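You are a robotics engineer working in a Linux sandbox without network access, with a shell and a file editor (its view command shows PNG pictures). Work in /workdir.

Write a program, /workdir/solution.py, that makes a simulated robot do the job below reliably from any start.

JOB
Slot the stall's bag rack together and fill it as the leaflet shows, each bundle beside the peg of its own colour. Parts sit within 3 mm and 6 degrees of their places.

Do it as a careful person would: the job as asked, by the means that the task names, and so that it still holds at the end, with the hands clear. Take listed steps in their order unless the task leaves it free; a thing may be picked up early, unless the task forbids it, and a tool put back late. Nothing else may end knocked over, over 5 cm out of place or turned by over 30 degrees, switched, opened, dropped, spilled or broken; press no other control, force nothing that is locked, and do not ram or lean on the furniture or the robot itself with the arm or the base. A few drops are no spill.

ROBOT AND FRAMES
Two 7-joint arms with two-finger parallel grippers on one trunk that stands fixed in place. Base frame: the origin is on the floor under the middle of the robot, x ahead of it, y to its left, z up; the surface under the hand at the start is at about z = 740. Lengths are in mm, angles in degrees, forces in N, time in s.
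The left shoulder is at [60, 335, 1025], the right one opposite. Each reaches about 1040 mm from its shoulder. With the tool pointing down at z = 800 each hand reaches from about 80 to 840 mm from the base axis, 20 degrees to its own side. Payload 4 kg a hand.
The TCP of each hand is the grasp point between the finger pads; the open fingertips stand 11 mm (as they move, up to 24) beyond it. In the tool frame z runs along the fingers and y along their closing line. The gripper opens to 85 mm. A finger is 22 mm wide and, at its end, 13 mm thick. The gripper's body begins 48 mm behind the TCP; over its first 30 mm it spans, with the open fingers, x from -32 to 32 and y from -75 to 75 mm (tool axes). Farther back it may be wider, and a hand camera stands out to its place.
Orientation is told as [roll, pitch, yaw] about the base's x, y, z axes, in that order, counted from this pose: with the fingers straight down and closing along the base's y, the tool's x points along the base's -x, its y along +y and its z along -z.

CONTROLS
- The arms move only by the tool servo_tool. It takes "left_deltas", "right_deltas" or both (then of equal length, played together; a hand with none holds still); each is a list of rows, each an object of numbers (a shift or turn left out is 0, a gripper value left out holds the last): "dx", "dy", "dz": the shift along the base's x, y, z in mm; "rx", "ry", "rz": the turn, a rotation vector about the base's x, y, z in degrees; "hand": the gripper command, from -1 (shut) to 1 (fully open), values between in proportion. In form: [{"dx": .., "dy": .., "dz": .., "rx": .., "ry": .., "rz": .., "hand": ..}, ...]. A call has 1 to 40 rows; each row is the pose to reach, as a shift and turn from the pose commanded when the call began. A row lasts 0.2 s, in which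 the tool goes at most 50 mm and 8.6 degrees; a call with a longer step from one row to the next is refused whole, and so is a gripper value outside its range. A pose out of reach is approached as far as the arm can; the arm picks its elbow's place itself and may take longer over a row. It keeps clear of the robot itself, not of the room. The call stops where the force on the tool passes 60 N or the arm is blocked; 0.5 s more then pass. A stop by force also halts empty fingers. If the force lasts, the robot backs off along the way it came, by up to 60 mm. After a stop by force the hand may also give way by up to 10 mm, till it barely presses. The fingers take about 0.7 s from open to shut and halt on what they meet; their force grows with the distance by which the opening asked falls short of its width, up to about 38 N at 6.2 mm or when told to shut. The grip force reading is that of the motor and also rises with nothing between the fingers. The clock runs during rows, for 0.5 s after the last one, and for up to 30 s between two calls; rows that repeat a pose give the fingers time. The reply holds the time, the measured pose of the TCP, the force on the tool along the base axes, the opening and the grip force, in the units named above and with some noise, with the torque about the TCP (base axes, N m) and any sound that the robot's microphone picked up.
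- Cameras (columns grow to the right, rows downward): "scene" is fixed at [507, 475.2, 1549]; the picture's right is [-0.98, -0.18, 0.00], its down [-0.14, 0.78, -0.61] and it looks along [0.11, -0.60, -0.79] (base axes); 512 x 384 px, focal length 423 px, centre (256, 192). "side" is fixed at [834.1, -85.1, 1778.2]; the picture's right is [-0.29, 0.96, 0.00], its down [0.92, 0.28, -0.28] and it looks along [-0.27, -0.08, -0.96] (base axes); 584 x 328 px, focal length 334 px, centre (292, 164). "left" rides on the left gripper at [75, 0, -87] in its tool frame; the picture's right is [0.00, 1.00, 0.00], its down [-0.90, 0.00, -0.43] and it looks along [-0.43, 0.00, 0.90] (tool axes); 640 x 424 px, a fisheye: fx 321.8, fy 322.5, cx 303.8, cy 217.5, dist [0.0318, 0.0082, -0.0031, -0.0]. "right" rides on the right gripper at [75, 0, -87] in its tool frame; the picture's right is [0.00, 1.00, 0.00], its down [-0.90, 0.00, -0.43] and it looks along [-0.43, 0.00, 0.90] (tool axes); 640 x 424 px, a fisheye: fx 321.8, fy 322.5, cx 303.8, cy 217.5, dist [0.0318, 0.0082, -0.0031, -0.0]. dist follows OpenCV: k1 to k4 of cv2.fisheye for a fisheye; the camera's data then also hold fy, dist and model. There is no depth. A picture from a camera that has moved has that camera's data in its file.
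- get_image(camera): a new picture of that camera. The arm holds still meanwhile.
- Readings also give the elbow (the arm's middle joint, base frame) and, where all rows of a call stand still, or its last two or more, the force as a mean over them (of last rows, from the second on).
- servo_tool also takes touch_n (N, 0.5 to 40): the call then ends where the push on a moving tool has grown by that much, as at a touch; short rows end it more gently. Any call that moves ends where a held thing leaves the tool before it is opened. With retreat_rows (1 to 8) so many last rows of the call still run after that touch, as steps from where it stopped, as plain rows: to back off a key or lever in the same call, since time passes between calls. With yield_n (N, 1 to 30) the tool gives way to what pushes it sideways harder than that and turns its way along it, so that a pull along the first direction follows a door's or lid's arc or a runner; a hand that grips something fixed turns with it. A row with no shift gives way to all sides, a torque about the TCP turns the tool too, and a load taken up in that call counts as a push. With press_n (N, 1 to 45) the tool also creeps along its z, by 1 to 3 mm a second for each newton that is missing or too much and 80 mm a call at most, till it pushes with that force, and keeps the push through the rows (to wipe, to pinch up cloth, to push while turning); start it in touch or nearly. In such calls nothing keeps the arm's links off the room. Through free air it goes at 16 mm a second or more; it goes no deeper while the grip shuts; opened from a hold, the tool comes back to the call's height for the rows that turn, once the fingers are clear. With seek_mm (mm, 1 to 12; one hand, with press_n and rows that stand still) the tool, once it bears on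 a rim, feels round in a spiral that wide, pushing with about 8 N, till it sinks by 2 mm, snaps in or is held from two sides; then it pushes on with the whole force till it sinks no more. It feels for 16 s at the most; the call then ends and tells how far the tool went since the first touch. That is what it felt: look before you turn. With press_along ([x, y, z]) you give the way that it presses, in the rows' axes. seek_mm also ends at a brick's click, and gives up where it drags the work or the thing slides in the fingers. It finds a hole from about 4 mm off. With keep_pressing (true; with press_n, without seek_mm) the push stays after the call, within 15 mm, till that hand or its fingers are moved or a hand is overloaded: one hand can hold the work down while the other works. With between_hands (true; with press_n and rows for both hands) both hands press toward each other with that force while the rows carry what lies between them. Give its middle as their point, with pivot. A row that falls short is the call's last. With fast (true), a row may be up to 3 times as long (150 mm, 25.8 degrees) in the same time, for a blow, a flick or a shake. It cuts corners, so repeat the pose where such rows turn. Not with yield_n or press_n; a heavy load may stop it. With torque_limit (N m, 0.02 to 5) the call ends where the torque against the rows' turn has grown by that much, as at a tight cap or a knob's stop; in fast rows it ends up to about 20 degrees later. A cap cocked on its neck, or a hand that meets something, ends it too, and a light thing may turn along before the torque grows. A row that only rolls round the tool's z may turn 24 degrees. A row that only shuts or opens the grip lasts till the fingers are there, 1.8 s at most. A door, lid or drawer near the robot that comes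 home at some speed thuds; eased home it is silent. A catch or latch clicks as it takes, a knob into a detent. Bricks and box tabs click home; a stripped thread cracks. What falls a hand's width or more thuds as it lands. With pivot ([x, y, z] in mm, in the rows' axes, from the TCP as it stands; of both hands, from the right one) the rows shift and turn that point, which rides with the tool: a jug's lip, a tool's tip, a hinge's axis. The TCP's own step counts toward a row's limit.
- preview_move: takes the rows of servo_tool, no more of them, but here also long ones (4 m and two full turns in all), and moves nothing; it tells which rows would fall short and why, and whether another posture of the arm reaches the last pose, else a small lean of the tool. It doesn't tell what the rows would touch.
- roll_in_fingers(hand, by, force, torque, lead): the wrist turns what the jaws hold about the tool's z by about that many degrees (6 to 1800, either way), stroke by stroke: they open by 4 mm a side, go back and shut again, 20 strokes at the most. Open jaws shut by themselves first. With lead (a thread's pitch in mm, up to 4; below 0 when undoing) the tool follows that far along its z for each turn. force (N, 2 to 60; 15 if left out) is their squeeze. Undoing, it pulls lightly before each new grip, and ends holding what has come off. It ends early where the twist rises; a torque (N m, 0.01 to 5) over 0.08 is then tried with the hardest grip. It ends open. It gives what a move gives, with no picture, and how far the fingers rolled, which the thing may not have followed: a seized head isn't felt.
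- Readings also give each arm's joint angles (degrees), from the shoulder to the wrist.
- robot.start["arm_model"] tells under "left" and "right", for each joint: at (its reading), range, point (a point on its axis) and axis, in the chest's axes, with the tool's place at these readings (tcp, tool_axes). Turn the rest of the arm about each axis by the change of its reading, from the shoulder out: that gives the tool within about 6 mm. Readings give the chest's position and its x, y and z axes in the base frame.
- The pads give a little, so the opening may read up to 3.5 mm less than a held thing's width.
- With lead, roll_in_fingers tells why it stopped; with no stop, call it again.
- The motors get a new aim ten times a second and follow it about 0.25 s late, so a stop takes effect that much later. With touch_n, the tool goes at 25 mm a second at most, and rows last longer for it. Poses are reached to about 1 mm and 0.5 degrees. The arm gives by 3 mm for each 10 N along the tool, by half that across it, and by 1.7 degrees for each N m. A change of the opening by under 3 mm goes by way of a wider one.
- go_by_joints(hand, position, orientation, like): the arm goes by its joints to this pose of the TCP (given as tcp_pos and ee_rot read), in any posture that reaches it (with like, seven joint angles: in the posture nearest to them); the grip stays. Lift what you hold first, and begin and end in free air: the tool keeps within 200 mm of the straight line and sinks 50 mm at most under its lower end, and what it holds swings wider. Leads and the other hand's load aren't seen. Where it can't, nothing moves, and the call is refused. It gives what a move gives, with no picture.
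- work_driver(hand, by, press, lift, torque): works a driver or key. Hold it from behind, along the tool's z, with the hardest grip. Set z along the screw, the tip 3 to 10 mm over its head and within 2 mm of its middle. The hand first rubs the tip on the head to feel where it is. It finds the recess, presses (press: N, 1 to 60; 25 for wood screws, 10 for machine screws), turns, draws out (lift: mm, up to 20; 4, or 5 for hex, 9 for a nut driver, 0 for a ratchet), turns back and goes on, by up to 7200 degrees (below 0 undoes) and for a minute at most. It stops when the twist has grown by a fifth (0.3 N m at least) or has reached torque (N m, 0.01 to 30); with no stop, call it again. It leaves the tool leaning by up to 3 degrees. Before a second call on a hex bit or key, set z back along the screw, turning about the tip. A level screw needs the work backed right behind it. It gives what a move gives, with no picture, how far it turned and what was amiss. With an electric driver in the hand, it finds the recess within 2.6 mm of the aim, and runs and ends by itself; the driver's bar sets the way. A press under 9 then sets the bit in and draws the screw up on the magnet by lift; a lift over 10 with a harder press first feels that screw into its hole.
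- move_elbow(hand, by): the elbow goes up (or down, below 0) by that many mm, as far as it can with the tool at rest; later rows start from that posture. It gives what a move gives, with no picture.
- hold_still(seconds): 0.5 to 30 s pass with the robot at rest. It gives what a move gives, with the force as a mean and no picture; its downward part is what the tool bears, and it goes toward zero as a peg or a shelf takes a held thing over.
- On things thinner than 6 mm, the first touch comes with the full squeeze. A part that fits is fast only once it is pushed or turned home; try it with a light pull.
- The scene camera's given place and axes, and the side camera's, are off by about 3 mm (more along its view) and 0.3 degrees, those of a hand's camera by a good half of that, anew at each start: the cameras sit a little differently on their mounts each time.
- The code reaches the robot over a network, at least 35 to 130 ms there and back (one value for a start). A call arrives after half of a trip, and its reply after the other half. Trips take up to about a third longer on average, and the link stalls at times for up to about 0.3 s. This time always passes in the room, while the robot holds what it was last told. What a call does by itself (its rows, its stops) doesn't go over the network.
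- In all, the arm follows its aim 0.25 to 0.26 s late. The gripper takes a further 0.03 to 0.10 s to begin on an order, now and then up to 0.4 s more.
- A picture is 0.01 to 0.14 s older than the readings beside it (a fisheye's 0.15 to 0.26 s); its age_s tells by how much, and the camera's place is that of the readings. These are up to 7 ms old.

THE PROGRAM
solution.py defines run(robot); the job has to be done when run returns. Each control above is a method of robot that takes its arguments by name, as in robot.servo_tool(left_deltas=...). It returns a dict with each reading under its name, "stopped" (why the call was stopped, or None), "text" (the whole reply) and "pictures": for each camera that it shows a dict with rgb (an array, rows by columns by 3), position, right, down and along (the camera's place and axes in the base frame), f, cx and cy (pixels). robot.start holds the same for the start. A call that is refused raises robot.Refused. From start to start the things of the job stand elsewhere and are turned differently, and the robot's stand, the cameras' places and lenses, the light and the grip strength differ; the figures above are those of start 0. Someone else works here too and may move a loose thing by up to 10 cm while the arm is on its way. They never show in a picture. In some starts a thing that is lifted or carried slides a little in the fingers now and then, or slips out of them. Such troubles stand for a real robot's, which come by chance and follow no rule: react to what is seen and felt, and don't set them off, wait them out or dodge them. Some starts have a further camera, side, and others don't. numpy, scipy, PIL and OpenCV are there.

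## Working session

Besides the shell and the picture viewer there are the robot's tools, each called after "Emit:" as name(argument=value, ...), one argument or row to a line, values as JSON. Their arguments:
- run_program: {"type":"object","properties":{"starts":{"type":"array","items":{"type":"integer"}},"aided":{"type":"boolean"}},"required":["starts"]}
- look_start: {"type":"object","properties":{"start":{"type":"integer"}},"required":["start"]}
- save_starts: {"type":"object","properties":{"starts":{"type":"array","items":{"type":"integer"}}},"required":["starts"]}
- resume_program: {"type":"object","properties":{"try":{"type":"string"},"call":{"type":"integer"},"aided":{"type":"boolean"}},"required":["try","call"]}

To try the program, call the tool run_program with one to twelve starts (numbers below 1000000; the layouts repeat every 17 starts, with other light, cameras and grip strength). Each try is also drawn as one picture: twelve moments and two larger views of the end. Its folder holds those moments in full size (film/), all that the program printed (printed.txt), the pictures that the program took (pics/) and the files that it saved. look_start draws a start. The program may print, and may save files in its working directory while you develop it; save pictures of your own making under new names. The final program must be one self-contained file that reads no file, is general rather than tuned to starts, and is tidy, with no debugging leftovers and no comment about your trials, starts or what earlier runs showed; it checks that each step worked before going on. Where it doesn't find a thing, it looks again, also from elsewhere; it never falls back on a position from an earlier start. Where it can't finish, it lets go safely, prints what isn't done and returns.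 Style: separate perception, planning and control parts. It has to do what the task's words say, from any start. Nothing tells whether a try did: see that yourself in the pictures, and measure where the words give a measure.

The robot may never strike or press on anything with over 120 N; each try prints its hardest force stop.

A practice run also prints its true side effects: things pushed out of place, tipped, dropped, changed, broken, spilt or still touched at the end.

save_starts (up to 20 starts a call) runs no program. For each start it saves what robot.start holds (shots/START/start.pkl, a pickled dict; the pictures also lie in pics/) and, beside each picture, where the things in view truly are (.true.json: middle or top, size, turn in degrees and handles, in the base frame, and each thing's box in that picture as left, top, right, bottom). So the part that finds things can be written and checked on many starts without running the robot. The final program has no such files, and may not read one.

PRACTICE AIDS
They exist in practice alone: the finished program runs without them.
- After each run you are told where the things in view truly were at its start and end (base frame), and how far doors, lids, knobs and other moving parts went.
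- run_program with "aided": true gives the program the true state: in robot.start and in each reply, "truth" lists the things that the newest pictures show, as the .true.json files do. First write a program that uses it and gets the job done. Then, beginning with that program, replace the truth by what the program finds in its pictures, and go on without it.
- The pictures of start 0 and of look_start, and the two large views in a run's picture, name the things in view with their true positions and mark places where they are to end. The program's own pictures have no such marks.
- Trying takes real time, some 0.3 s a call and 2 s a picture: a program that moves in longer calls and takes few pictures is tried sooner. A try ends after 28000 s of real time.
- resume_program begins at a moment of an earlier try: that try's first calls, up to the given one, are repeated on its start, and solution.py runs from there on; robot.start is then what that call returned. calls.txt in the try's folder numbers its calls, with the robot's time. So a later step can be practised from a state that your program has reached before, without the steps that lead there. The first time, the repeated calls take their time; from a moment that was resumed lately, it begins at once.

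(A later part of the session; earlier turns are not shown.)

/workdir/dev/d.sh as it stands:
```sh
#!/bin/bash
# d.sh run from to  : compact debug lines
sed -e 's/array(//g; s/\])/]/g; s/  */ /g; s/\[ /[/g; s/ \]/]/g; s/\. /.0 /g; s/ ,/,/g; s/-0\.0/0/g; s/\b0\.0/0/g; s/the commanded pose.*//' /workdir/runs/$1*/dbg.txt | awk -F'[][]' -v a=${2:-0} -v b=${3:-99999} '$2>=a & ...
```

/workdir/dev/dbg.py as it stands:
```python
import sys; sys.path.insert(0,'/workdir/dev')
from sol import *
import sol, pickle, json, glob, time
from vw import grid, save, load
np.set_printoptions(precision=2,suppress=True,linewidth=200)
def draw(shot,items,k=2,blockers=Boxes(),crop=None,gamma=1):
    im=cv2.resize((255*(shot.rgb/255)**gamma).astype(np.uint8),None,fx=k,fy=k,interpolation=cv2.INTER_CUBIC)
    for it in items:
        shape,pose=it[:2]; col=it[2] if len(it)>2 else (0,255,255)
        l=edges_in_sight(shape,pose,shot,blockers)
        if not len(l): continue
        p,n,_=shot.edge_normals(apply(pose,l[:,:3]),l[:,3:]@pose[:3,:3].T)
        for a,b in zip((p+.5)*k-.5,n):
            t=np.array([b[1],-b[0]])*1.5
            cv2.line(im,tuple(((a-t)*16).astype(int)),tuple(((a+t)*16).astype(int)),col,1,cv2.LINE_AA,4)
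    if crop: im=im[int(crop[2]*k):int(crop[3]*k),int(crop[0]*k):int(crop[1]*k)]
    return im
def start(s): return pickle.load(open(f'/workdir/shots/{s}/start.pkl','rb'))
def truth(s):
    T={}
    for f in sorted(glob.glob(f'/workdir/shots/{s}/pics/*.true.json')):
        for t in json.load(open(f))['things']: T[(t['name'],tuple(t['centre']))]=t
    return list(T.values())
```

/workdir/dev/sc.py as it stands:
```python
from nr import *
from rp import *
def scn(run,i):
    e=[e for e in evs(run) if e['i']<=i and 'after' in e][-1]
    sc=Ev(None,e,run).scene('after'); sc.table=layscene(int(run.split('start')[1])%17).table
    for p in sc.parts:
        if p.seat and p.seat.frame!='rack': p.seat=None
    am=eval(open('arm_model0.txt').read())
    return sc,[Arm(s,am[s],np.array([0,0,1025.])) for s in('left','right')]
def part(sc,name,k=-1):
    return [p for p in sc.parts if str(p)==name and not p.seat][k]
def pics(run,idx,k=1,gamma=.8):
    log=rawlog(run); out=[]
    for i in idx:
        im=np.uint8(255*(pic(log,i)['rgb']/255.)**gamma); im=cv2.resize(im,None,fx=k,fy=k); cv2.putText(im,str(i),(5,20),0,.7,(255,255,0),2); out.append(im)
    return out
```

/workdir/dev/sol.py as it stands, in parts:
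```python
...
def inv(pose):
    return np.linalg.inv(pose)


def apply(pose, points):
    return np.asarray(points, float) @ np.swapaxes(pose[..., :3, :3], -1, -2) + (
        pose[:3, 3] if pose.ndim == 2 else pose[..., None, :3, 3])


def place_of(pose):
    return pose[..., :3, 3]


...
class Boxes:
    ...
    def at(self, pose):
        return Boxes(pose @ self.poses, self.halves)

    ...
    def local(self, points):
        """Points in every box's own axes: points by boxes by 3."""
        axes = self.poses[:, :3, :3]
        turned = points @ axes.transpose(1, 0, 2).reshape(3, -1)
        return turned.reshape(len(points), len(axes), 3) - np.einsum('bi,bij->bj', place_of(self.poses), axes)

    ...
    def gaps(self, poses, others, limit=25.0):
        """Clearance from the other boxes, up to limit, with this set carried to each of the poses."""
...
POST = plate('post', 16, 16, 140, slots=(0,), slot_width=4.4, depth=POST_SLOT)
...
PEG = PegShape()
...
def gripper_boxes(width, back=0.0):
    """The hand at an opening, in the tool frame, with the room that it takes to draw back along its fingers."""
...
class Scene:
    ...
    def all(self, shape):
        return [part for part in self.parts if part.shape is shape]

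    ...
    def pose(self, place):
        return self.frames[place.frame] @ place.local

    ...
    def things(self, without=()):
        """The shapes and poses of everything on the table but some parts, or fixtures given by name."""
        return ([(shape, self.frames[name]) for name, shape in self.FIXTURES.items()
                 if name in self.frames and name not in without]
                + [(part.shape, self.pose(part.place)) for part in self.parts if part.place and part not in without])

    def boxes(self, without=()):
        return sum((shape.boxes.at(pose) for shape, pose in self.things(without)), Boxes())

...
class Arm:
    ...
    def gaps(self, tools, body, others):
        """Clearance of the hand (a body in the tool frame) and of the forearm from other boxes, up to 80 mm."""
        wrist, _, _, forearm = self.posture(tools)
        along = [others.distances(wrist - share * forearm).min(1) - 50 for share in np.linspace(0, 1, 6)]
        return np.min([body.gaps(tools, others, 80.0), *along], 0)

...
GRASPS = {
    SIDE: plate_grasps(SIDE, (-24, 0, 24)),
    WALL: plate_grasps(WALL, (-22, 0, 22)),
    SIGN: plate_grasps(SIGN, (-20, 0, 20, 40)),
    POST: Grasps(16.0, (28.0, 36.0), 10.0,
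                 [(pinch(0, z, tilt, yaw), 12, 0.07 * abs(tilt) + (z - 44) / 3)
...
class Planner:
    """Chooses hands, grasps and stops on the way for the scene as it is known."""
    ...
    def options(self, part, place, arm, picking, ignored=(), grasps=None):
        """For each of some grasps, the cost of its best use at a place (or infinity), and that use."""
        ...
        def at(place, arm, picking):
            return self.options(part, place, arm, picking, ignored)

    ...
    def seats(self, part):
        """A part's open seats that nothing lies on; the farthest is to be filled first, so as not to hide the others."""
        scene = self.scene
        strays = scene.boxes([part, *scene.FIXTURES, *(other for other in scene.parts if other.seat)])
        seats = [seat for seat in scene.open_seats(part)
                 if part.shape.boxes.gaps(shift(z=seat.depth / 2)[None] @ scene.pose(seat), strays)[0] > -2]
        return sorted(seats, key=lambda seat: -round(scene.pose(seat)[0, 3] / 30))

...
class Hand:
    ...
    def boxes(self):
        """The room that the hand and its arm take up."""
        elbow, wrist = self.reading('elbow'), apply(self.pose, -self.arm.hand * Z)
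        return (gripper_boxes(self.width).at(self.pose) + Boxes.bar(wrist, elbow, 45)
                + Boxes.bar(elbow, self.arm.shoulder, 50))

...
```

```bash
cd /workdir/dev; grep -n "MOVE\|Setback\|DROP\|LOST\|taken\|width\|FOUND\|sounded" ../runs/019_start92/dbg.txt | cut -d: -f2- | sed 's/  */ /g' | cut -c1-170 | awk '/MOVE.*peg|Setback|DROP|LOST|FOUND|taken/'
```

```text
[41] MOVE purple peg right pick None pad [2. 0. 5.] [-1. 0. -0.] 10 t 107.9
[53] MOVE purple peg left pick offer None pad [ -3. 0. -27.] [0.9 0. 0.5] 53 t 157.9
[62] taken 8.2 [ 1.2 1.4 2.4 -0.1 0.1 0. ] [-0.1 -0.5 0.3]
[68] MOVE purple peg right pick offer ('bar', [-130.0, 0.0, 10.0], 0.0) pad [-0. 0. 5.] [ 0.2 0. -1. ] 26 t 189.2
[76] taken 18.8 [ 2.5 1.2 -0.6 0.1 0.1 0.1] [ 1.1 -2.6 0.2]
[240] LOST wall width 0.4 at [400. 201. 841.]
[240] Setback: the wall slipped out
[276] FOUND wall (array([399., 225., 778.]), array([-0., 0., 1.]), 'stand', False, 16)
[328] MOVE purple peg right pick ('rack', [122.0, -24.0, 10.0], 0.0) pad [-0. 0. 5.] [ 0.2 0. -1. ] 4 t 780.9
[356] MOVE orange peg right pick ('rack', [122.0, -72.0, 10.0], 0.0) pad [-0. 0. 5.] [ 0.2 0. -1. ] 5 t 831.9
[382] MOVE green peg right pick ('rack', [122.0, 24.0, 10.0], 0.0) pad [-4. 0. 4.] [ 0.1 0. -1. ] 5 t 875.1
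[393] DROPPED green peg row 6
[393] LOST green peg width 0.3 at [ 429. -227. 880.]
[393] Setback: the green peg slipped out
[416] MOVE red peg right pick ('rack', [122.0, 72.0, 10.0], 0.0) pad [5. 0. 6.] [ 0. 0. -1.] 28 t 939.0
[471] Setback: the red peg does not go in
[473] MOVE red peg right ('bar', [-26.0, 0.0, 10.0], 0.0) pad [ 8. -0. 7.] [-0. 0. -1.] 0 t 1115.1
[531] FOUND post (array([ 571., -210., 816.]), array([0.17, 0. , 0.99]), 'table', True, 14)
[531] MOVE red peg right pick None pad [-0. 0. 5.] [ 0. 0. -1.] 5 t 1248.8
[543] MOVE red peg right ('bar', [-26.0, 0.0, 10.0], 0.0) pad [-0. 0. 3.] [-0. 0. -1.] 2 t 1302.2
[563] MOVE red peg right pick None pad [-0. 0. 5.] [ 0. 0. -1.] 5 t 1324.0
[574] MOVE red peg right ('bar', [-26.0, 0.0, 10.0], 0.0) pad [2. 0. 3.] [ 0. 0. -1.] 2 t 1359.4
[590] MOVE red peg right pick None pad [-0. 0. 5.] [ 0. 0. -1.] 5 t 1378.6
[601] MOVE red peg right ('bar', [-26.0, 0.0, 10.0], 0.0) pad [1. 0. 1.] [-0. 0. -1.] 4 t 1418.0
[620] MOVE red peg right pick None pad [-0. 0. 5.] [ 0. 0. -1.] 5 t 1442.0
[632] MOVE red peg right ('bar', [-26.0, 0.0, 10.0], 0.0) pad [1. 0. 2.] [ 0. 0. -1.] 3 t 1485.6
[652] MOVE red peg right pick None pad [-0. 0. 5.] [ 0. 0. -1.] 5 t 1511.6
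[664] MOVE red peg right ('bar', [-26.0, 0.0, 10.0], 0.0) pad [1. 0. 3.] [-0. 0. -1.] 2 t 1551.9
[681] MOVE red peg right pick None pad [-0. 0. 5.] [ 0. 0. -1.] 5 t 1575.7
[692] MOVE red peg right ('bar', [-26.0, 0.0, 10.0], 0.0) pad [0. 0. 2.] [ 0. 0. -1.] 3 t 1614.3
[713] MOVE red peg right pick None pad [-0. 0. 5.] [ 0. 0. -1.] 5 t 1644.2
[724] MOVE red peg right ('bar', [-26.0, 0.0, 10.0], 0.0) pad [-0. 0. 1.] [ 0. 0. -1.] 4 t 1677.8
[744] MOVE red peg right pick None pad [-0. 0. 5.] [ 0. 0. -1.] 5 t 1699.6
[755] MOVE red peg right ('bar', [-26.0, 0.0, 10.0], 0.0) pad [0. 0. 2.] [-0. 0. -1.] 3 t 1737.7
[775] MOVE red peg right pick None pad [-0. 0. 5.] [ 0. 0. -1.] 5 t 1767.8
[786] MOVE red peg right ('bar', [-26.0, 0.0, 10.0], 0.0) pad [-1. 0. 2.] [ 0. 0. -1.] 3 t 1804.9
[802] MOVE red peg right pick None pad [-0. 0. 5.] [ 0. 0. -1.] 5 t 1826.9
[813] MOVE red peg right ('bar', [-26.0, 0.0, 10.0], 0.0) pad [2. 0. 2.] [-0. 0. -1.] 3 t 1864.6
[832] MOVE red peg right pick None pad [-0. 0. 5.] [ 0. 0. -1.] 5 t 1887.2
[843] MOVE red peg right ('bar', [-26.0, 0.0, 10.0], 0.0) pad [0. 0. 3.] [ 0. 0. -1.] 2 t 1922.3
[860] MOVE red peg right pick None pad [-0. 0. 5.] [ 0. 0. -1.] 5 t 1946.2
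[871] MOVE red peg right ('bar', [-26.0, 0.0, 10.0], 0.0) pad [0. 0. 2.] [ 0. 0. -1.] 2 t 1984.5
[872] LOST red peg width 0.0 at [ 467. -220. 880.]
[872] Setback: the red peg slipped out
[919] MOVE green peg right pick None pad [2. 0. 5.] [-1. 0. -0.] 13 t 2102.2
[932] MOVE green peg left pick offer None pad [ 0. 0. -27.] [0. 0. 1.] 59 t 2146.8
[941] taken 8.0 [ 1.8 0.4 -0.6 0.2 0. -0.2] [ 0.7 -0.6 0.8]
[948] MOVE green peg right pick offer ('bar', [-26.0, 0.0, 10.0], 0.0) pad [0. 0. 5.] [-0.2 0. -1. ] 29 t 2181.7
[956] taken 18.9 [ 0.1 -0.3 -0.8 0.1 -0. -0.1] [0.2 0. 1.5]
[976] MOVE green peg right pick ('rack', [122.0, 24.0, 10.0], 0.0) pad [5. 0. 6.] [ 0. 0. -1.] 15 t 2229.9
[1006] MOVE red peg right pick None pad [-0. 0. -3.] [ 0. -0. 1.] 106 t 2282.2
[1019] Setback: the red peg had to be laid down
[1043] MOVE red peg left pick None pad [ -3. 0. -27.] [0.9 0. 0.5] 12 t 2363.2
[1058] MOVE red peg right pick offer ('bar', [26.0, 0.0, 10.0], 0.0) pad [0. 0. 5.] [-0.3 0. -1. ] 32 t 2417.2
[1067] taken 18.8 [ 1.4 -1.4 0.9 -0.1 0.1 -0.1] [-1.8 0.5 2.9]
[1087] MOVE red peg right pick None pad [2. 0. 8.] [-0.5 0. -0.9] 6 t 2468.4
[1099] MOVE red peg left pick offer None pad [ -3. 0. -27.] [0.9 0. 0.5] 59 t 2498.9
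[1108] taken 8.3 [-0.8 1.4 -1.3 -0.1 -0. -0.1] [0. 0.9 0.7]
[1116] MOVE red peg right pick offer ('bar', [-26.0, 0.0, 10.0], 0.0) pad [0. 0. 5.] [-0.3 0. -1. ] 33 t 2542.4
[1126] taken 18.8 [-0.1 -1. 1.3 -0. 0.1 0.1] [ 0.4 -1.1 -0.1]
[1150] MOVE red peg right pick None pad [-2. 0. 8.] [ 0.5 0. -0.9] 5 t 2604.4
[1167] Setback: the red peg had to be laid down
[1191] MOVE red peg right pick None pad [-4. 0. 2.] [1. 0. 0.3] 12 t 2704.5
[1203] MOVE red peg left pick offer None pad [ -2. 0. -27.] [0.5 0. 0.9] 72 t 2748.3
[1212] taken 8.1 [-1.1 -0.9 -0.2 -0.2 -0.2 -0. ] [-3.3 -0.1 0.8]
[1218] MOVE red peg right pick offer ('bar', [-26.0, 0.0, 10.0], 0.0) pad [0. 0. 5.] [-0.3 0. -1. ] 34 t 2781.7
[1227] taken 18.7 [-0.7 0.4 0.9 0.1 0.1 -0. ] [0.5 0.7 0.9]
[1248] MOVE red peg right pick None pad [-2. 0. 8.] [ 0.5 0. -0.9] 5 t 2836.6
[1261] MOVE red peg left pick offer None pad [ -3. 0. -27.] [0.9 0. 0.5] 59 t 2875.7
[1271] taken 8.1 [-2.1 -1.3 0.8 -0.1 0.1 0. ] [1.2 0.6 1.3]
[1277] MOVE red peg right pick offer ('bar', [-26.0, 0.0, 10.0], 0.0) pad [-5. 0. 6.] [-0. 0. -1.] 33 t 2908.7
[1285] taken 18.8 [-0.8 -0.3 -0.1 -0.1 -0.1 0.1] [-0.4 -1.7 -0.5]
[1305] MOVE red peg right pick None pad [-2. 0. 8.] [ 0.5 0. -0.9] 5 t 2951.5
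[1322] Setback: the red peg had to be laid down
[1346] MOVE red peg right pick None pad [-2. 0. 1.] [ 1. 0. -0.] 14 t 3046.7
[1358] MOVE red peg left pick offer None pad [ 0. 0. -27.] [0. 0. 1.] 65 t 3088.4
[1368] taken 8.0 [-1.5 -0.1 0.5 0. -0.1 0. ] [ 2.8 -0.8 0.2]
[1374] MOVE red peg right pick offer ('bar', [-26.0, 0.0, 10.0], 0.0) pad [0. 0. 5.] [-0.2 0. -1. ] 34 t 3121.9
[1383] taken 19.0 [-0. -1.3 1.3 -0.2 -0. -0.2] [0.1 0.5 2.1]
```

```bash
cd /workdir/dev; W=200 ./d.sh 019_start92 382 563 | grep -v "confirm .* bundle\|confirm sign" | sed 's/stopped in row.*//' | head -130
```

```text
[382] register [(0.9, 195, [0.1, 0.4, -0.2, -0.1]), (0.81, 371, [-0.5, 0.9, -0.5, -0.3])]
[382] verify orange peg 0.96 49 [0.2 0.5 -0.9 -0.2 0.1 0.]
[382] MOVE green peg right pick ('rack', [122.0, 24.0, 10.0], 0) pad [-4.0 0 4.] [0.1 0 -1.] 5 t 875.1
[384] confirm green peg (1.0, 36, [1.1, -0.1, -0.1, 0, 0, 0.])
[387] confirm green peg (0.88, 34, [-0.8, -0.4, -0.1, 0, 0, 0.])
[390] width 18.7
[393] DROPPED green peg row 6
[393] LOST green peg width 0.3 at [429.0 -227.0 880.]
[393] Setback: the green peg slipped out
[416] confirm red peg (0.94, 216, [0.5, 0, 0.1, 0, 0, 0.])
[416] confirm post (0.81, 291, [0.2, -0.7, -0.1, -0.6, -0.4, -0.])
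[416] confirm post (0.76, 308, [0.3, -0.7, -0.1, -0.5, -0.1, 0.6])
[416] missing [] ['table', 'rack', 'leaflet', 'bar', 'stand']
[416] MOVE red peg right pick ('rack', [122.0, 72.0, 10.0], 0) pad [5.0 0 6.] [0 0 -1.] 28 t 939.0
[418] confirm red peg (1.0, 35, [-0.7, 0.4, 0, 0, 0, 0.])
[421] confirm red peg (0.97, 37, [0, -0.2, -0.1, 0, 0, 0.])
[424] width 18.8
[431] register [(0.84, 289, [-1.5, -0.1, 0.6, -0.2]), (0.89, 530, [0.1, -0.4, 0.4, -0.1])]
[431] in hand red peg 54 (0.56, [0.4, -0.1, 0.]) (0.59, [0.8, -2.9, -2.7]) 
[431] change [1.7 -0.5 -0.8 0 0 0.2]
[434] register [(0.85, 219, [0.9, -1.5, -0.2, 0.1]), (0.88, 527, [1.6, -0.3, -0.1, 0.1])]
[434] in hand red peg 57 (0.65, [-0.8, -0.4, 0.]) (0.82, [-1.0, -1.0, -5.3]) SLID
[434] change [-3.7 -1.2 0.1 0 5.3 -0.1]
[437] register [(0.86, 223, [-0.6, 0.6, 0.8, -0.2]), (0.88, 527, [0.7, 1.2, 0.1, -0.])]
[437] in hand red peg 55 (0.71, [-0.1, 0.1, -0.]) (0.72, [1.3, -2.2, 3.5]) 
[437] change [0.3 0.2 -0.7 0 0 0.2]
[439] servo right [1.2 0.1 -24.3 0 -0.1 0.] [-0.4 0.5 0.1] 
[439] short 12.3 [0.1 0.1 12.3]
[440] sought 11.0 [-0.2 -0.4 11.]
[441] servo right [0.6 -2.5 6.0 0.7 0.3 -0.9] [-0.3 0 0.9] 
[444] register [(0.88, 228, [0.1, 1.8, 0.9, -0.1]), (0.91, 527, [1.4, 0.3, -0.7, 0.])]
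[444] in hand red peg 57 (0.68, [0.1, 0, -0.]) (0.69, [1.7, -2.7, 3.3]) 
[444] change [-0.2 1.4 -0.9 0 0 0.1]
[446] servo right [0.8 -0.3 -25.2 0.3 0.3 -0.3] [0.1 -0.5 0.2] 
[446] short 13.2 [-0.4 -0.3 13.2]
[447] servo right [5.6 -0.8 9.7 -0.4 -8.7 -0.1] [-0.9 -0.1 0.] 
[447] sought 3.8 [-0.8 5.8 3.8]
[447] short 3.8 [-0.8 5.8 3.8]
[448] sought 1.8 [1.6 5.5 1.8]
[450] register [(0.78, 137, [0.3, 0.2, -0.9, 0.3]), (0.88, 510, [1.1, -1.2, -1.6, 0.3])]
[450] in hand red peg 16 (0.69, [0.1, 0.1, 0.]) (0.55, [-6.1, 8.0, 0.9]) 
[450] home True [-1.9 0.5 1.7 0.3 -9.3 -0.2]
[451] servo right [2.2 -1.9 4.8 0.3 1.0 0.] [0.1 -0.6 -0.1] 
[454] register [(0.9, 309, [-0.1, -0.6, 0.3, 0.1]), (0.89, 530, [0.6, -1.5, -0.7, 0.])]
[454] in hand red peg 57 (0.72, [-0.2, 0.1, 0.]) (0.7, [0.2, -0.6, 1.9]) 
[454] change [0 -0.3 -0.2 0 0 -0.1]
[457] register [(0.92, 230, [-0.4, 0, -0.7, -0.]), (0.9, 528, [0.8, -0.9, -1.0, -0.1])]
[457] in hand red peg 56 (0.7, [-0.1, 0.2, 0.]) (0.75, [1.1, -1.7, 3.6]) 
[457] change [0.3 0 0.8 0 0 0.]
[459] servo right [1.3 -0.6 -27.8 -0.2 0 -0.3] [-0.2 0.1 1.1] 
[459] short 15.9 [-0.6 0.1 15.9]
[460] sought 16.5 [1.2 0.4 16.5]
[461] servo right [-2.1 -1.2 5.9 0.2 0.5 0.] [0.1 -0.1 -0.2] 
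[464] register [(0.9, 307, [0.5, -1.1, 0.7, 0.1]), (0.9, 530, [1.3, -0.8, -0.4, -0.1])]
[464] in hand red peg 55 (0.69, [-0.1, 0.1, 0.]) (0.75, [0.6, -1.0, 2.3]) 
[464] change [-0.3 -0.7 -0.6 0 0 -0.1]
[467] register [(0.9, 226, [-0.5, 0.3, -0.5, -0.1]), (0.91, 527, [0.8, 0.2, -1.0, -0.2])]
[467] in hand red peg 56 (0.71, [-0., 0., -0.]) (0.75, [1.7, -2.7, 4.7]) 
[467] change [0.3 0 0.6 0 0 0.1]
[469] servo right [1.7 0.4 -27.9 -0.1 -0.2 -0.4] [0.1 0.7 -0.6] 
[469] short 16.0 [0.4 0.4 16.]
[470] servo right [-2.1 5.5 0.9 -0.2 -0.3 0.1] [-0.1 1.8 9.] 
[470] sought 15.0 [5.8 -2.0 15.]
[471] servo right [-0.9 -2.9 6.0 0.4 0.4 0.5] [-0.3 0.1 0.4] 
[471] Setback: the red peg does not go in
[473] MOVE red peg right ('bar', [-26.0, 0, 10.0], 0) pad [8.0 0 7.] [0 0 -1.] 0 t 1115.1
[480] register [(0.66, 181, [-0.6, -1.2, -0.2, -0.2]), (0.65, 292, [-1.8, 0.6, 0.6, -0.2])]
[480] in hand red peg 61 (0.46, [-0.8, -1.0, -0.]) (0.66, [1.9, -5.4, 6.1]) SLID
[480] change [5.6 1.0 -5.6 0 -6.1 0.2]
[483] register [(0.7, 185, [-0.4, 0.6, 0.6, -0.]), (0.64, 292, [-1.3, 1.7, 0.8, 0.1])]
[483] in hand red peg 69 (0.67, [-0.1, 0.1, -0.]) (0.75, [-0.2, 0.2, -1.2]) 
[483] change [-0.9 0 -0.4 0 0 0.]
[486] register [(0.66, 152, [0.5, -0.6, 0, -0.1]), (0.64, 291, [-0.9, 1.2, 0.3, 0.1])]
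[486] in hand red peg 68 (0.68, [-0.1, 0.1, -0.]) (0.68, [-0.2, 0.2, -2.1]) 
[486] change [0.7 -0.2 0 0 0 0.1]
[488] servo right [-3.0 2.1 -9.1 0.1 0.1 0.1] [-0.1 -0.2 0.9] 
[488] short -2.7 [-3.0 1.1 -2.7]
[490] register [(0.67, 106, [-0.9, -0.6, -0.5, -0.1]), (0.63, 278, [-1.4, 1.8, 0.3, 0.2])]
[490] in hand red peg 27 (0.93, [-0.2, 0.2, -0.]) (0.93, [-0.9, 0.8, 4.8]) 
[490] home True [2.3 1.1 -2.0 -0.1 0.1 0.]
[491] servo right [-0.4 -1.3 -15.7 0.1 0 -0.1] [-0.3 -0.1 1.4] 
[495] register [(0.67, 158, [-0.1, 1.4, -0.5, 0.2]), (0.63, 282, [-0.5, 2.3, 0.7, 0.3])]
[495] verify red peg 0.86 51 [1.2 -0.1 -1.1 0.1 -0.1 0.]
[519] confirm red peg (0.76, 268, [1.6, 1.0, -0.2, 0, 0, 0.])
[519] confirm green peg (0.71, 294, [0.8, -0.6, -0.8, 0.9, -0.2, 0.])
[519] confirm post None
[519] confirm post (0.71, 299, [0.7, 0.2, -0.3, 0.2, 0, -0.9])
[519] missing ['post'] ['table', 'rack', 'leaflet', 'bar', 'stand']
[519] fallen (63, 0.86, [571, -209, 815], 10) (49, 0.77, [570, -208, 827], 10) (48, 0.79, [571, -209, 816], 170) (42, 0.75, [570, -208, 826], 170)
[531] fallen (175, 0.86, [571, -210, 816], 10) (127, 0.82, [571, -209, 816], 170) (81, 0.73, [571, -209, 816], 170) (56, 0.64, [571, -209, 816], 10)
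[531] FOUND post ([571., -210., 816.], [0.17, 0, 0.99], 'table', True, 14)
[531] MOVE red peg right pick None pad [0 0 5.] [0 0 -1.] 5 t 1248.8
[533] confirm red peg (1.0, 36, [-0.7, -0.3, 0, 0, 0, -0.])
[536] servo right [0.3 -1.5 -2.0 0 0 0.] [-0.5 -0.2 -0.7] 
[536] sounded [0.7 0 3.2 0 0 0.] 0.9
[538] width 18.8
[543] MOVE red peg right ('bar', [-26.0, 0, 10.0], 0) pad [0 0 3.] [0 0 -1.] 2 t 1302.2
[548] register [(0.89, 76, [0, -0.2, 0.8, -0.3]), (0.83, 213, [-1.3, -1.0, 1.4, -0.1])]
[548] in hand red peg 44 (0.68, [0.7, 0.7, -0.]) (0.95, [-0.6, 2.4, -3.4]) SLID
[548] change [-1.5 0.1 1.6 0 3.4 0.3]
[551] register [(0.76, 78, [-0.5, -0.3, 0.5, -0.2]), (0.86, 213, [-1.2, -0.5, 0.9, 0.1])]
[551] in hand red peg 43 (0.7, [0, -0.1, 0.]) (0.8, [1.3, -2.6, -0.1]) 
[551] change [-0.4 -0.2 -0.6 0 0 0.2]
[554] register [(0.92, 60, [0.8, -0.3, 0.9, -0.]), (0.86, 212, [-0.6, -0.1, 0.6, 0.2])]
[554] in hand red peg 41 (0.85, [0.2, -0.3, 0.]) (0.98, [0.8, -1.8, -0.4]) 
[554] change [0.7 0.8 -1.1 0 0 0.]
[556] servo right [0 -0.3 -11.7 0 -0.1 0.1] [-0.4 -0.6 2.] 
[556] short -0.3 [-0.7 -0.3 -0.3]
[558] register [(0.85, 53, [0.6, -0.6, -0.5, 0.2]), (0.83, 200, [-1.4, 0.3, 0, 0.2])]
[558] in hand red peg 34 (0.91, [0., 0., 0.]) (0.88, [0.2, -0.1, 1.1]) 
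[558] home True [0.8 -1.2 0.2 0 -0.1 -0.3]
[559] servo right [1.9 -0.6 -14.8 0 0 -0.] [-0.3 0.4 0.1] 
[563] register [(0.89, 62, [-1.7, 1.5, 0.4, 0.]), (0.81, 204, [-1.9, 0.9, 0.5, -0.])]
[563] verify red peg 0.94 50 [0.3 -0.4 -1.6 0 -0.3 0.]
[563] MOVE red peg right pick None pad [0 0 5.] [0 0 -1.] 5 t 1324.0
```

```bash
cd /workdir/dev; cat > /tmp/a.py <<'EOF'
import sys; sys.path.insert(0,'/workdir/dev')
from sc import *
import dbg
ims=pics('019_start92',[418,421,430,431,533,551],1)
cv2.imwrite('../v/a.png',np.vstack([np.hstack(ims[i:i+2]) for i in (0,2,4)])[...,::-1])
EOF
OMP_NUM_THREADS=1 python3 /tmp/a.py
```

```text
(no output)
```

View /workdir/v/a.png

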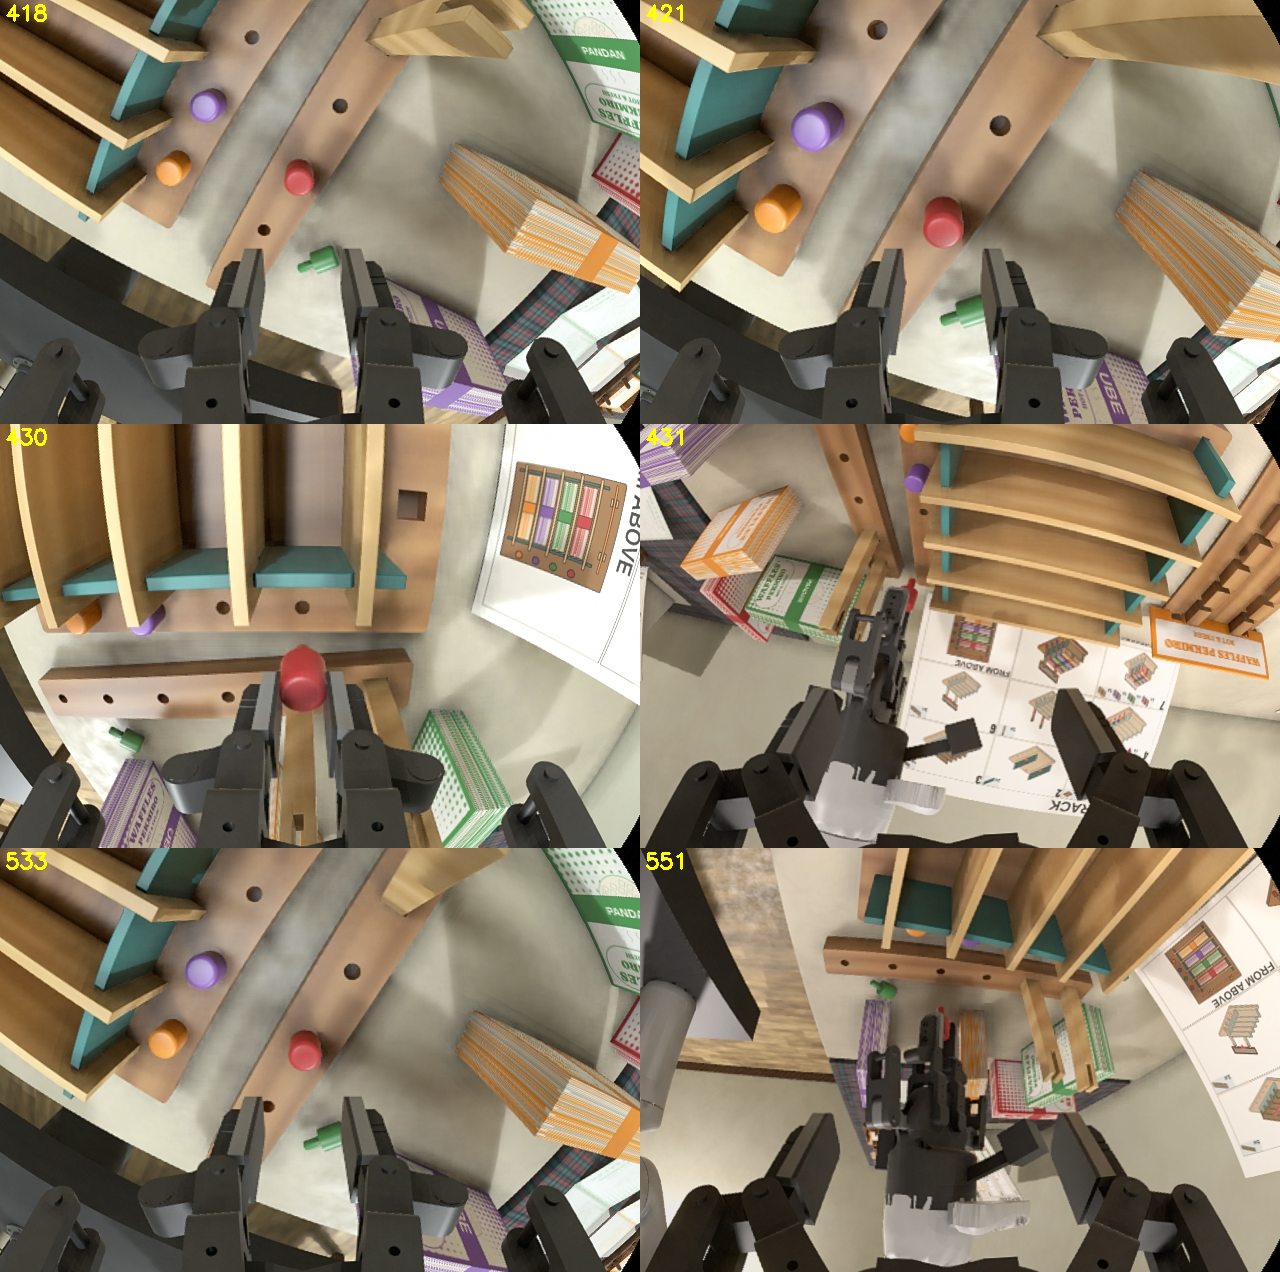

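```bash
cd /workdir/runs; for d in 01[3-9]_start*; do s=${d##*start}; grep -h "MOVE red peg.*rack" $d/dbg.txt 2>/dev/null | head -1 | sed "s/  */ /g; s/('rack'.*0.0) //; s/^/$((s%17)) $d /; s/ t .*//"; done | sort -n; cd ..; grep -n "def gripper_boxes" -A28 src/20_shapes.py
```

```text
0 017_start68 [452] MOVE red peg right pick pad [-0. 0. 5.] [ 0.2 0. -1. ] 5
0 018_start68 [490] MOVE red peg right pick pad [0. 0. 5.] [-0.2 0. -1. ] 5
1 019_start86 [409] MOVE red peg right pick pad [4. 0. 4.] [ 0. 0. -1.] 8
2 016_start53 [508] MOVE red peg right pick pad [-0. 0. 5.] [ 0.2 0. -1. ] 4
2 018_start70 [317] MOVE red peg right pick pad [-0. 0. 5.] [ 0.2 0. -1. ] 4
4 015_start38 [457] MOVE red peg right rack [122. 72. 10.] 7 drop 0.0
4 019_start89 [591] MOVE red peg right pick pad [4. 0. 4.] [ 0. 0. -1.] 7
5 015_start39 [196] MOVE red peg right rack [122. 72. 10.] 4 drop 0.0
5 018_start73 [299] MOVE red peg right pick pad [-0. 0. 5.] [ 0.2 0. -1. ] 5
6 017_start57 [381] MOVE red peg right pick pad [0. 0. 5.] [-0.2 0. -1. ] 4
6 019_start91 [423] MOVE red peg right pick pad [0. 0. 5.] [-0.2 0. -1. ] 4
7 019_start92 [416] MOVE red peg right pick pad [5. 0. 6.] [ 0. 0. -1.] 28
8 017_start59 [312] MOVE red peg right pick pad [-0. 0. 5.] [ 0.2 0. -1. ] 8
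8 018_start76 [409] MOVE red peg right pick pad [-0. 0. 5.] [ 0.2 0. -1. ] 10
9 017_start60 [230] MOVE red peg right pick pad [0. 0. 5.] [-0.2 0. -1. ] 4
9 018_start60 [363] MOVE red peg right pick pad [-0. 0. 5.] [ 0.2 0. -1. ] 5
10 015_start44 [153] MOVE red peg right rack [ 0. -50. 10.] 9 drop 0.0
10 018_start78 [152] MOVE red peg right pick pad [ 4. 0. -4.] [-1. 0. 0.3] 8
10 019_start95 [587] MOVE red peg left pick offer pad [-4. 0. 4.] [ 0. 0. -1.] 33
12 018_start80 [103] MOVE red peg right pick pad [-4. 0. -4.] [1. 0. 0.3] 11
12 019_start97 [307] MOVE red peg right pick pad [-0. 0. 5.] [ 0.2 0. -1. ] 5
13 015_start47 [238] MOVE red peg right rack [122. 72. 10.] 5 drop 0.0
13 017_start64 [223] MOVE red peg right pick pad [-4. 0. 4.] [ 0.1 0. -1. ] 5
15 017_start66 [336] MOVE red peg right pick pad [4. 0. 4.] [ 0. 0. -1.] 7
16 019_start101 [371] MOVE red peg right pick pad [-0. 0. 5.] [ 0.2 0. -1. ] 4
181:def gripper_boxes(width, back=0.0):
182-    """The hand at an opening, in the tool frame, with the room that it takes to draw back along its fingers."""
183-    y, tip = width / 2, finger_reach(width)
184-    pairs = [(-11, 11, y, y + 13, tip - 45, tip),                      # finger
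185-             (-13, 13, y + 3, y + 32, tip - 57, tip - 43),             # its lever
186-             (-13, 13, y + 25, y + 35, tip - 57, tip - 27),            # the lever's heel
187-             (-19.5, 19.5, min(y + 3, 6), y + 17, -60, tip - 45),      # inner link
188-             (-15, 15, 57, 75, -95, -36),                              # outer link
189-             (-30, 30, 20, 40, -100, -62),                             # the palm's flank
190-             (-26, 26, 38, 45, -130, -95)]
191-    mirrored = [(x0, x1, -y1, -y0, z0, z1) for x0, x1, y0, y1, z0, z1 in pairs]
192-    spans = [*pairs, *mirrored,
193-             (-30, 30, -24, 24, -100, -49),                            # palm
194-             (-15, 15, -57, 57, -95, -72),
195-             (-38, 38, -38, 38, -310, -100),                           # wrist
196-             (-54, -29, -17, 17, -122, -82),
197-             (38, 99, -16, 16, -128, -90),                             # camera
198-             (63, 90, -16, 16, -90, -83),
199-             (35, 82, -46, 46, -180, -128)]
200-    return Boxes.spanning(*(np.array(spans) - (0, 0, 0, 0, back, 0)))
```

```bash
cd /workdir/dev; cat src_bak4/20_shapes.py | grep -n "def gripper_boxes" -A22; sed -n 1,180p ../src/20_shapes.py
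```

```text
181:def gripper_boxes(width, back=0.0):
182-    """The hand at an opening, in the tool frame, with the room that it takes to draw back along its fingers."""
183-    y, tip = width / 2, finger_reach(width)
184-    pairs = [(-11, 11, y, y + 13, tip - 45, tip),                      # finger
185-             (-13, 13, y + 3, y + 32, tip - 57, tip - 43),             # its lever
186-             (-13, 13, y + 25, y + 35, tip - 57, tip - 27),            # the lever's heel
187-             (-19.5, 19.5, min(y + 3, 6), y + 17, -60, tip - 45),      # inner link
188-             (-15, 15, 57, 75, -95, -36),                              # outer link
189-             (-30, 30, 20, 40, -100, -62)]
190-    mirrored = [(x0, x1, -y1, -y0, z0, z1) for x0, x1, y0, y1, z0, z1 in pairs]
191-    spans = [*pairs, *mirrored,
192-             (-30, 30, -24, 24, -100, -49),                            # palm
193-             (-15, 15, -57, 57, -95, -72),
194-             (-38, 38, -38, 38, -310, -100),                           # wrist
195-             (-54, -29, -17, 17, -122, -82),
196-             (38, 99, -16, 16, -128, -90),                             # camera
197-             (63, 90, -16, 16, -90, -83),
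198-             (35, 82, -46, 46, -180, -128)]
199-    return Boxes.spanning(*(np.array(spans) - (0, 0, 0, 0, back, 0)))

# ======================================================================================================
# The kit and the gripper
# ======================================================================================================

def segment(a, b, spacing=8.0):
    """Samples along a straight edge: rows of a point and the edge's direction."""
    a, b = np.asarray(a, float), np.asarray(b, float)
    count = max(2, int(round(length(b - a) / spacing)))
    inset = min(0.35, 2.0 / length(b - a))
    along = np.linspace(inset, 1 - inset, count)[:, None]
    return np.hstack([a + along * (b - a), np.tile(unit(b - a), (count, 1))])


def loop(corners, spacing=8.0):
    return np.vstack([segment(a, b, spacing) for a, b in zip(corners, np.roll(corners, -1, 0))])


def rectangle(x0, x1, y0, y1, z, spacing=8.0):
    return loop([(x0, y0, z), (x1, y0, z), (x1, y1, z), (x0, y1, z)], spacing)


def circle(x, y, z, radius, count=10):
    a = np.arange(count) * 2 * np.pi / count
    return np.c_[x + radius * np.cos(a), y + radius * np.sin(a), z + 0 * a, -np.sin(a), np.cos(a), 0 * a]


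def prism(outline, thickness, spacing=8.0):
    """The edges of an outline in the x-z plane that is extruded along y."""
    half = thickness / 2
    faces = [loop([(x, y, z) for x, z in outline], spacing) for y in (-half, half)]
    return np.vstack(faces + [segment((x, -half, z), (x, half, z), 1.5 + thickness / 12) for x, z in outline])


def notched(width, height, slots=(), slot_width=6.4, depth=0.0):
    """A plate's outline with slots cut from its top edge (depth > 0) or its bottom edge (depth < 0)."""
    w, h = width / 2, height / 2 * (-1 if depth < 0 else 1)
    outline = [(w, h), (w, -h), (-w, -h), (-w, h)]
    for x in slots:
        x0, x1 = x - slot_width / 2, x + slot_width / 2
        outline += [(x0, h), (x0, h - depth), (x1, h - depth), (x1, h)]
    return outline


class Shape:
    """A thing's model: the boxes that it fills and the edges that it shows."""

    def __init__(self, name, boxes, lines):
        self.name, self.boxes, self.lines = name, boxes, lines
        corners = boxes.corners()
        self.size = corners.max(0) - corners.min(0)
        self.flips = [np.eye(4), turn(X, 180)]        # the ways round in which it fills the same box

    def edges(self, eye):
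        """The edge samples that the thing itself leaves in sight of an eye, given in its own frame."""
        return self.lines[~self.boxes.grown(-0.4).hide(eye, self.lines[:, :3])]


def assembly(members):
    """Shapes, each given with its pose, as one shape."""
    lines = [np.c_[apply(pose, shape.lines[:, :3]), shape.lines[:, 3:] @ pose[:3, :3].T] for shape, pose in members]
    return Shape('assembly', sum((shape.boxes.at(pose) for shape, pose in members), Boxes()), np.vstack(lines))


class PegShape(Shape):
    """A round head on a stem; the origin is the middle of the head and the stem points along -z."""
    RADIUS, HALF, STEM_RADIUS, TIP = 9.5, 10.0, 4.0, -24.0

    def __init__(self):
        boxes = Boxes.spanning((-8.5, 8.5, -8.5, 8.5, -self.HALF, self.HALF), (-4, 4, -4, 4, self.TIP, -self.HALF))
        super().__init__('peg', boxes, np.zeros((0, 6)))
        self.size = np.array([19.0, 19.0, 34.0])

    def edges(self, eye):
        head = self.outline(eye, self.RADIUS, -self.HALF, self.HALF, 1.0)
        stem = self.outline(eye, self.STEM_RADIUS, self.TIP, -self.HALF, 0.5)
        ray = eye - stem[:, :3]
        sight = stem[:, None, :3] + np.linspace(1, 30, 20)[:, None] * unit(ray)[:, None]
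        hidden = ((length(sight[..., :2]) < self.RADIUS + 0.5) & (abs(sight[..., 2]) < self.HALF)).any(1)
        return np.vstack([head, stem[~hidden & (stem[:, 2] < -self.HALF - 1)]])

    @staticmethod
    def outline(eye, radius, low, high, bevel):
        toward = np.arctan2(eye[1], eye[0])
        spread = np.arccos(min(1.0, radius / max(length(eye[:2]), 1e-6)))
        rows = []
        for z, outward in ((low, -1), (high, 1)):
            rim = circle(0, 0, z - outward * bevel * 0.4, radius - bevel * 0.4, int(radius * 3))
            facing = rim[:, :2] @ eye[:2] > radius ** 2
            rows.append(rim[facing != ((eye[2] - z) * outward > 0)])
        if spread > 0.3:
            for a in (toward - spread, toward + spread):
                x, y = radius * np.cos(a), radius * np.sin(a)
                rows.append(segment((x, y, low), (x, y, high), 3.0))
        return np.vstack(rows)


def plate(name, width, thickness, height, **slots):
    boxes = Boxes([np.eye(4)], [(width / 2, thickness / 2, height / 2)])
    return Shape(name, boxes, prism(notched(width, height, **slots), thickness))


COLOURS = ('red', 'green', 'purple', 'orange')        # from the sign's end to the front, as on the leaflet
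# Paints, by hue, least saturation and how far brightness makes up for saturation (see tones_of).
PAINTS = {'red': (10, 0.45, 0), 'green': (-147, 0.3, 0), 'purple': (68, 0.33, 0), 'orange': (-54, 0.54, 0.7),
          'teal': (172, 0.22, 0), 'wood': (-52, 0.13, 0)}
WALL_Y = (96.0, 48.0, 0.0, -48.0, -96.0)
BAY_Y = (72.0, 24.0, -24.0, -72.0)
GROOVE_X, PEG_X, POST_X, POST_Y = 88.5, 122.0, 60.0, 132.0
BASE_HEIGHT, BAR_HEIGHT, SOCKET_DEPTH = 22.0, 20.0, 14.0
POST_SLOT, SIGN_NOTCH, BAND = 26.0, 12.0, 13.0
TABLE, STAND_FLOOR = 740.0, 6.0
WORKSPACE = (180, 980, -700, 560)
BAR_HOLES = (-130.0, -78.0, -26.0, 26.0)
BAR_POSTS = (78.0, 130.0)
STAND_SLOTS = np.arange(-140.0, 141.0, 40.0)

SIDE = plate('side', 228, 6, 68, slots=WALL_Y[::-1], slot_width=7.0, depth=27.0)
WALL = plate('wall', 208, 6, 64, slots=(-GROOVE_X, GROOVE_X), depth=-27.0)
SIGN = plate('sign', 200, 4, 70, slots=(-POST_X, POST_X), slot_width=16.4, depth=-SIGN_NOTCH)
SIGN.lines = np.vstack([SIGN.lines] + [                                # its printed panels
    loop([(-94.5, y, -19.6), (94.5, y, -19.6), (94.5, y, 29.5), (-94.5, y, 29.5)], 12.0) for y in (-2, 2)])
POST = plate('post', 16, 16, 140, slots=(0,), slot_width=4.4, depth=POST_SLOT)
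POST.lines = POST.lines[:, [1, 0, 2, 4, 3, 5]]                         # its slot runs along x, as the sign does
POST.flips = [flip @ turn(Z, degrees) for flip in POST.flips for degrees in (0, 90)]
BUNDLE = plate('bundle', 163, 34, 103)
BUNDLE.lines = np.vstack([BUNDLE.lines] + [                            # its band
    segment((x, y, z), end, spacing) for x in (-BAND, BAND) for y, z in ((-17, 51.5), (17, -51.5))
    for end, spacing in (((x, -y, z), 3.0), ((x, y, -z), 10.0))])
PEG = PegShape()

# The rack's frame lies on the base's top face, midway between the grooves: x toward the pegs, y toward the sign.
BASE_OUTLINE = (-107.75, 138.25, -126.0, 152.0)
BASE = Shape('base', Boxes.spanning((*BASE_OUTLINE, -BASE_HEIGHT, 0)), np.vstack(
    [rectangle(*BASE_OUTLINE, 0, 16.0)]
    + [rectangle(x - 3.2, x + 3.2, -114.2, 114.2, 0, 10.0) for x in (-GROOVE_X, GROOVE_X)]
    + [rectangle(x - 8.2, x + 8.2, POST_Y - 8.2, POST_Y + 8.2, 0, 4.0) for x in (-POST_X, POST_X)]
    + [circle(PEG_X, y, 0, 4.2) for y in BAY_Y]))
# The bar in which the pegs and posts are kept; its frame lies on its top face with x toward the posts.
BAR = Shape('bar', Boxes.spanning((-154, 154, -20, 20, -BAR_HEIGHT, 0)), np.vstack(
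    [rectangle(-154, 154, -20, 20, z, 14.0) for z in (0, -BAR_HEIGHT)] + [circle(x, 0, 0, 4.2) for x in BAR_HOLES]
    + [segment((x, -18, z), (x, 18, z), 2.5) for x in (-154, 154) for z in (0, -BAR_HEIGHT)]))

# The plates' stand; its frame lies on the table, with x along the plates.
STAND_COMBS = ((-48, -28), (28, 48))
STAND = Shape('stand', Boxes.spanning((-79.5, 79.5, -157.5, 157.5, 0, STAND_FLOOR),
                                      *((*comb, -157.5, 157.5, STAND_FLOOR, 22) for comb in STAND_COMBS)), np.vstack(
    [rectangle(-79.5, 79.5, -157.5, 157.5, STAND_FLOOR, 12.0)]
    + [rectangle(*comb, y + 4, y + 36, 22) for comb in STAND_COMBS for y in STAND_SLOTS[:-1]]))
# The leaflet's board; its frame lies midway on its foot, with z up the board and x out of its back.
LEAFLET = Shape('leaflet', Boxes.spanning((0, 4, -210, 210, 0, 300)),
                loop([(0, -210, 0), (0, 210, 0), (0, 210, 300), (0, -210, 300)], 14.0))
LEAFLET_LEAN = 30.0

# The table; its frame lies on its near edge, with x across the top.
TOP = Shape('table', Boxes.spanning((0, 1500, -1500, 1500, -TABLE, 0)), segment((0, -450, 0), (0, 450, 0), 10.0))

# The edges of the open finger pads in the tool frame, by which a hand's camera is located on its mount.
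PADS = Shape('pads', Boxes.spanning((0, 1, 0, 1, -301, -300)), np.vstack([
    segment(np.multiply(a, (1, side, 1)), np.multiply(b, (1, side, 1)), spacing)
    for side in (-1, 1) for a, b, spacing in (
        ((11, 42.9, -24), (11, 42.9, 8), 3), ((11, 49.6, -24), (11, 49.6, 8), 3),
        ((11, 42.9, 10.2), (11, 49.6, 10.2), 1.2), ((11, 42.9, -26.7), (11, 49.6, -26.7), 1.2),
        ((9, 42.6, 10.2), (-8, 42.6, 10.2), 2), ((-10.1, 42.6, -22), (-10.1, 42.6, 6), 3))]))
CAMERA_MOUNT = shift(75, 0, -87) @ turn(Y, -25.5) @ turn(Z, 90)
PAD_DEPTH = 14.0                                      # how far beyond the TCP the pads bear on a held part
DOWN = turn(Y, 180)                                   # the tool's axes with the fingers straight down


def finger_reach(width):
    """How far the fingertips stand beyond the TCP at an opening."""
    return float(np.interp(width, (0, 20, 35, 47, 65, 85), (24.0, 23.6, 22.5, 21.0, 17.3, 11.0)))


def sliding_freedoms(grip):
    """Which of a held part's six freedoms the pads leave open, given its pose in the tool frame."""
    closing = abs(grip[1, :3]) > 0.7
    return np.r_[~closing, closing]
```

```bash
cd /workdir/dev; cat > /tmp/a.py <<'EOF'
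import sys; sys.path.insert(0,'/workdir/dev')
from sc import *
np.set_printoptions(precision=1,suppress=True,linewidth=200)
sc,arms=scn('019_start92',416); p=part(sc,'red peg'); P=Planner(sc,arms)
seat=P.seats(p)[0]; print(sc.pose(seat)[:3,3]); 
R=inv(sc.frames['rack'])
for q in sc.all(POST): print(apply(R,place_of(sc.pose(q.place))))
G=GRASPS[PEG]
c,o=P.options(p,seat,arms[1],False)
for g in range(len(c)):
    if np.isfinite(c[g]):
        t=R@sc.frames['rack']@o[g].local@G.poses[g]
        print(g,round(c[g],1),G.costs[g],apply(G.poses[g],14*Z),'z',t[:3,2].round(2),'y',t[:3,1].round(2),'x',t[:3,0].round(2))
        T=sc.frames['rack']@t
        for w in (19,26):
          gb=gripper_boxes(w)
          print('    ',w,[ (name,round(float(gb.gaps(T[None],sh.boxes.at(po))[0]),1)) for name,(sh,po) in [(sh.name,(sh,po)) for sh,po in sc.things([p])] if gb.gaps(T[None],sh.boxes.at(po))[0]<8])
EOF
OMP_NUM_THREADS=1 python3 /tmp/a.py
```

```text
[ 577.7 -155.4  771.8]
[186.6  70.6  53.9]
[182.7 122.8  53.8]
6 26.0 1.5 [5.5 0.  5.6] z [ 0. -0. -1.] y [0. 1. 0.] x [-1.  0. -0.]
     19 [('base', 5.5), ('wall', 1.8), ('wall', 6.3), ('wall', 1.8), ('post', 0.9)]
     26 [('base', 6.0), ('wall', 1.8), ('wall', 6.3), ('wall', 1.8), ('post', 0.9)]
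```

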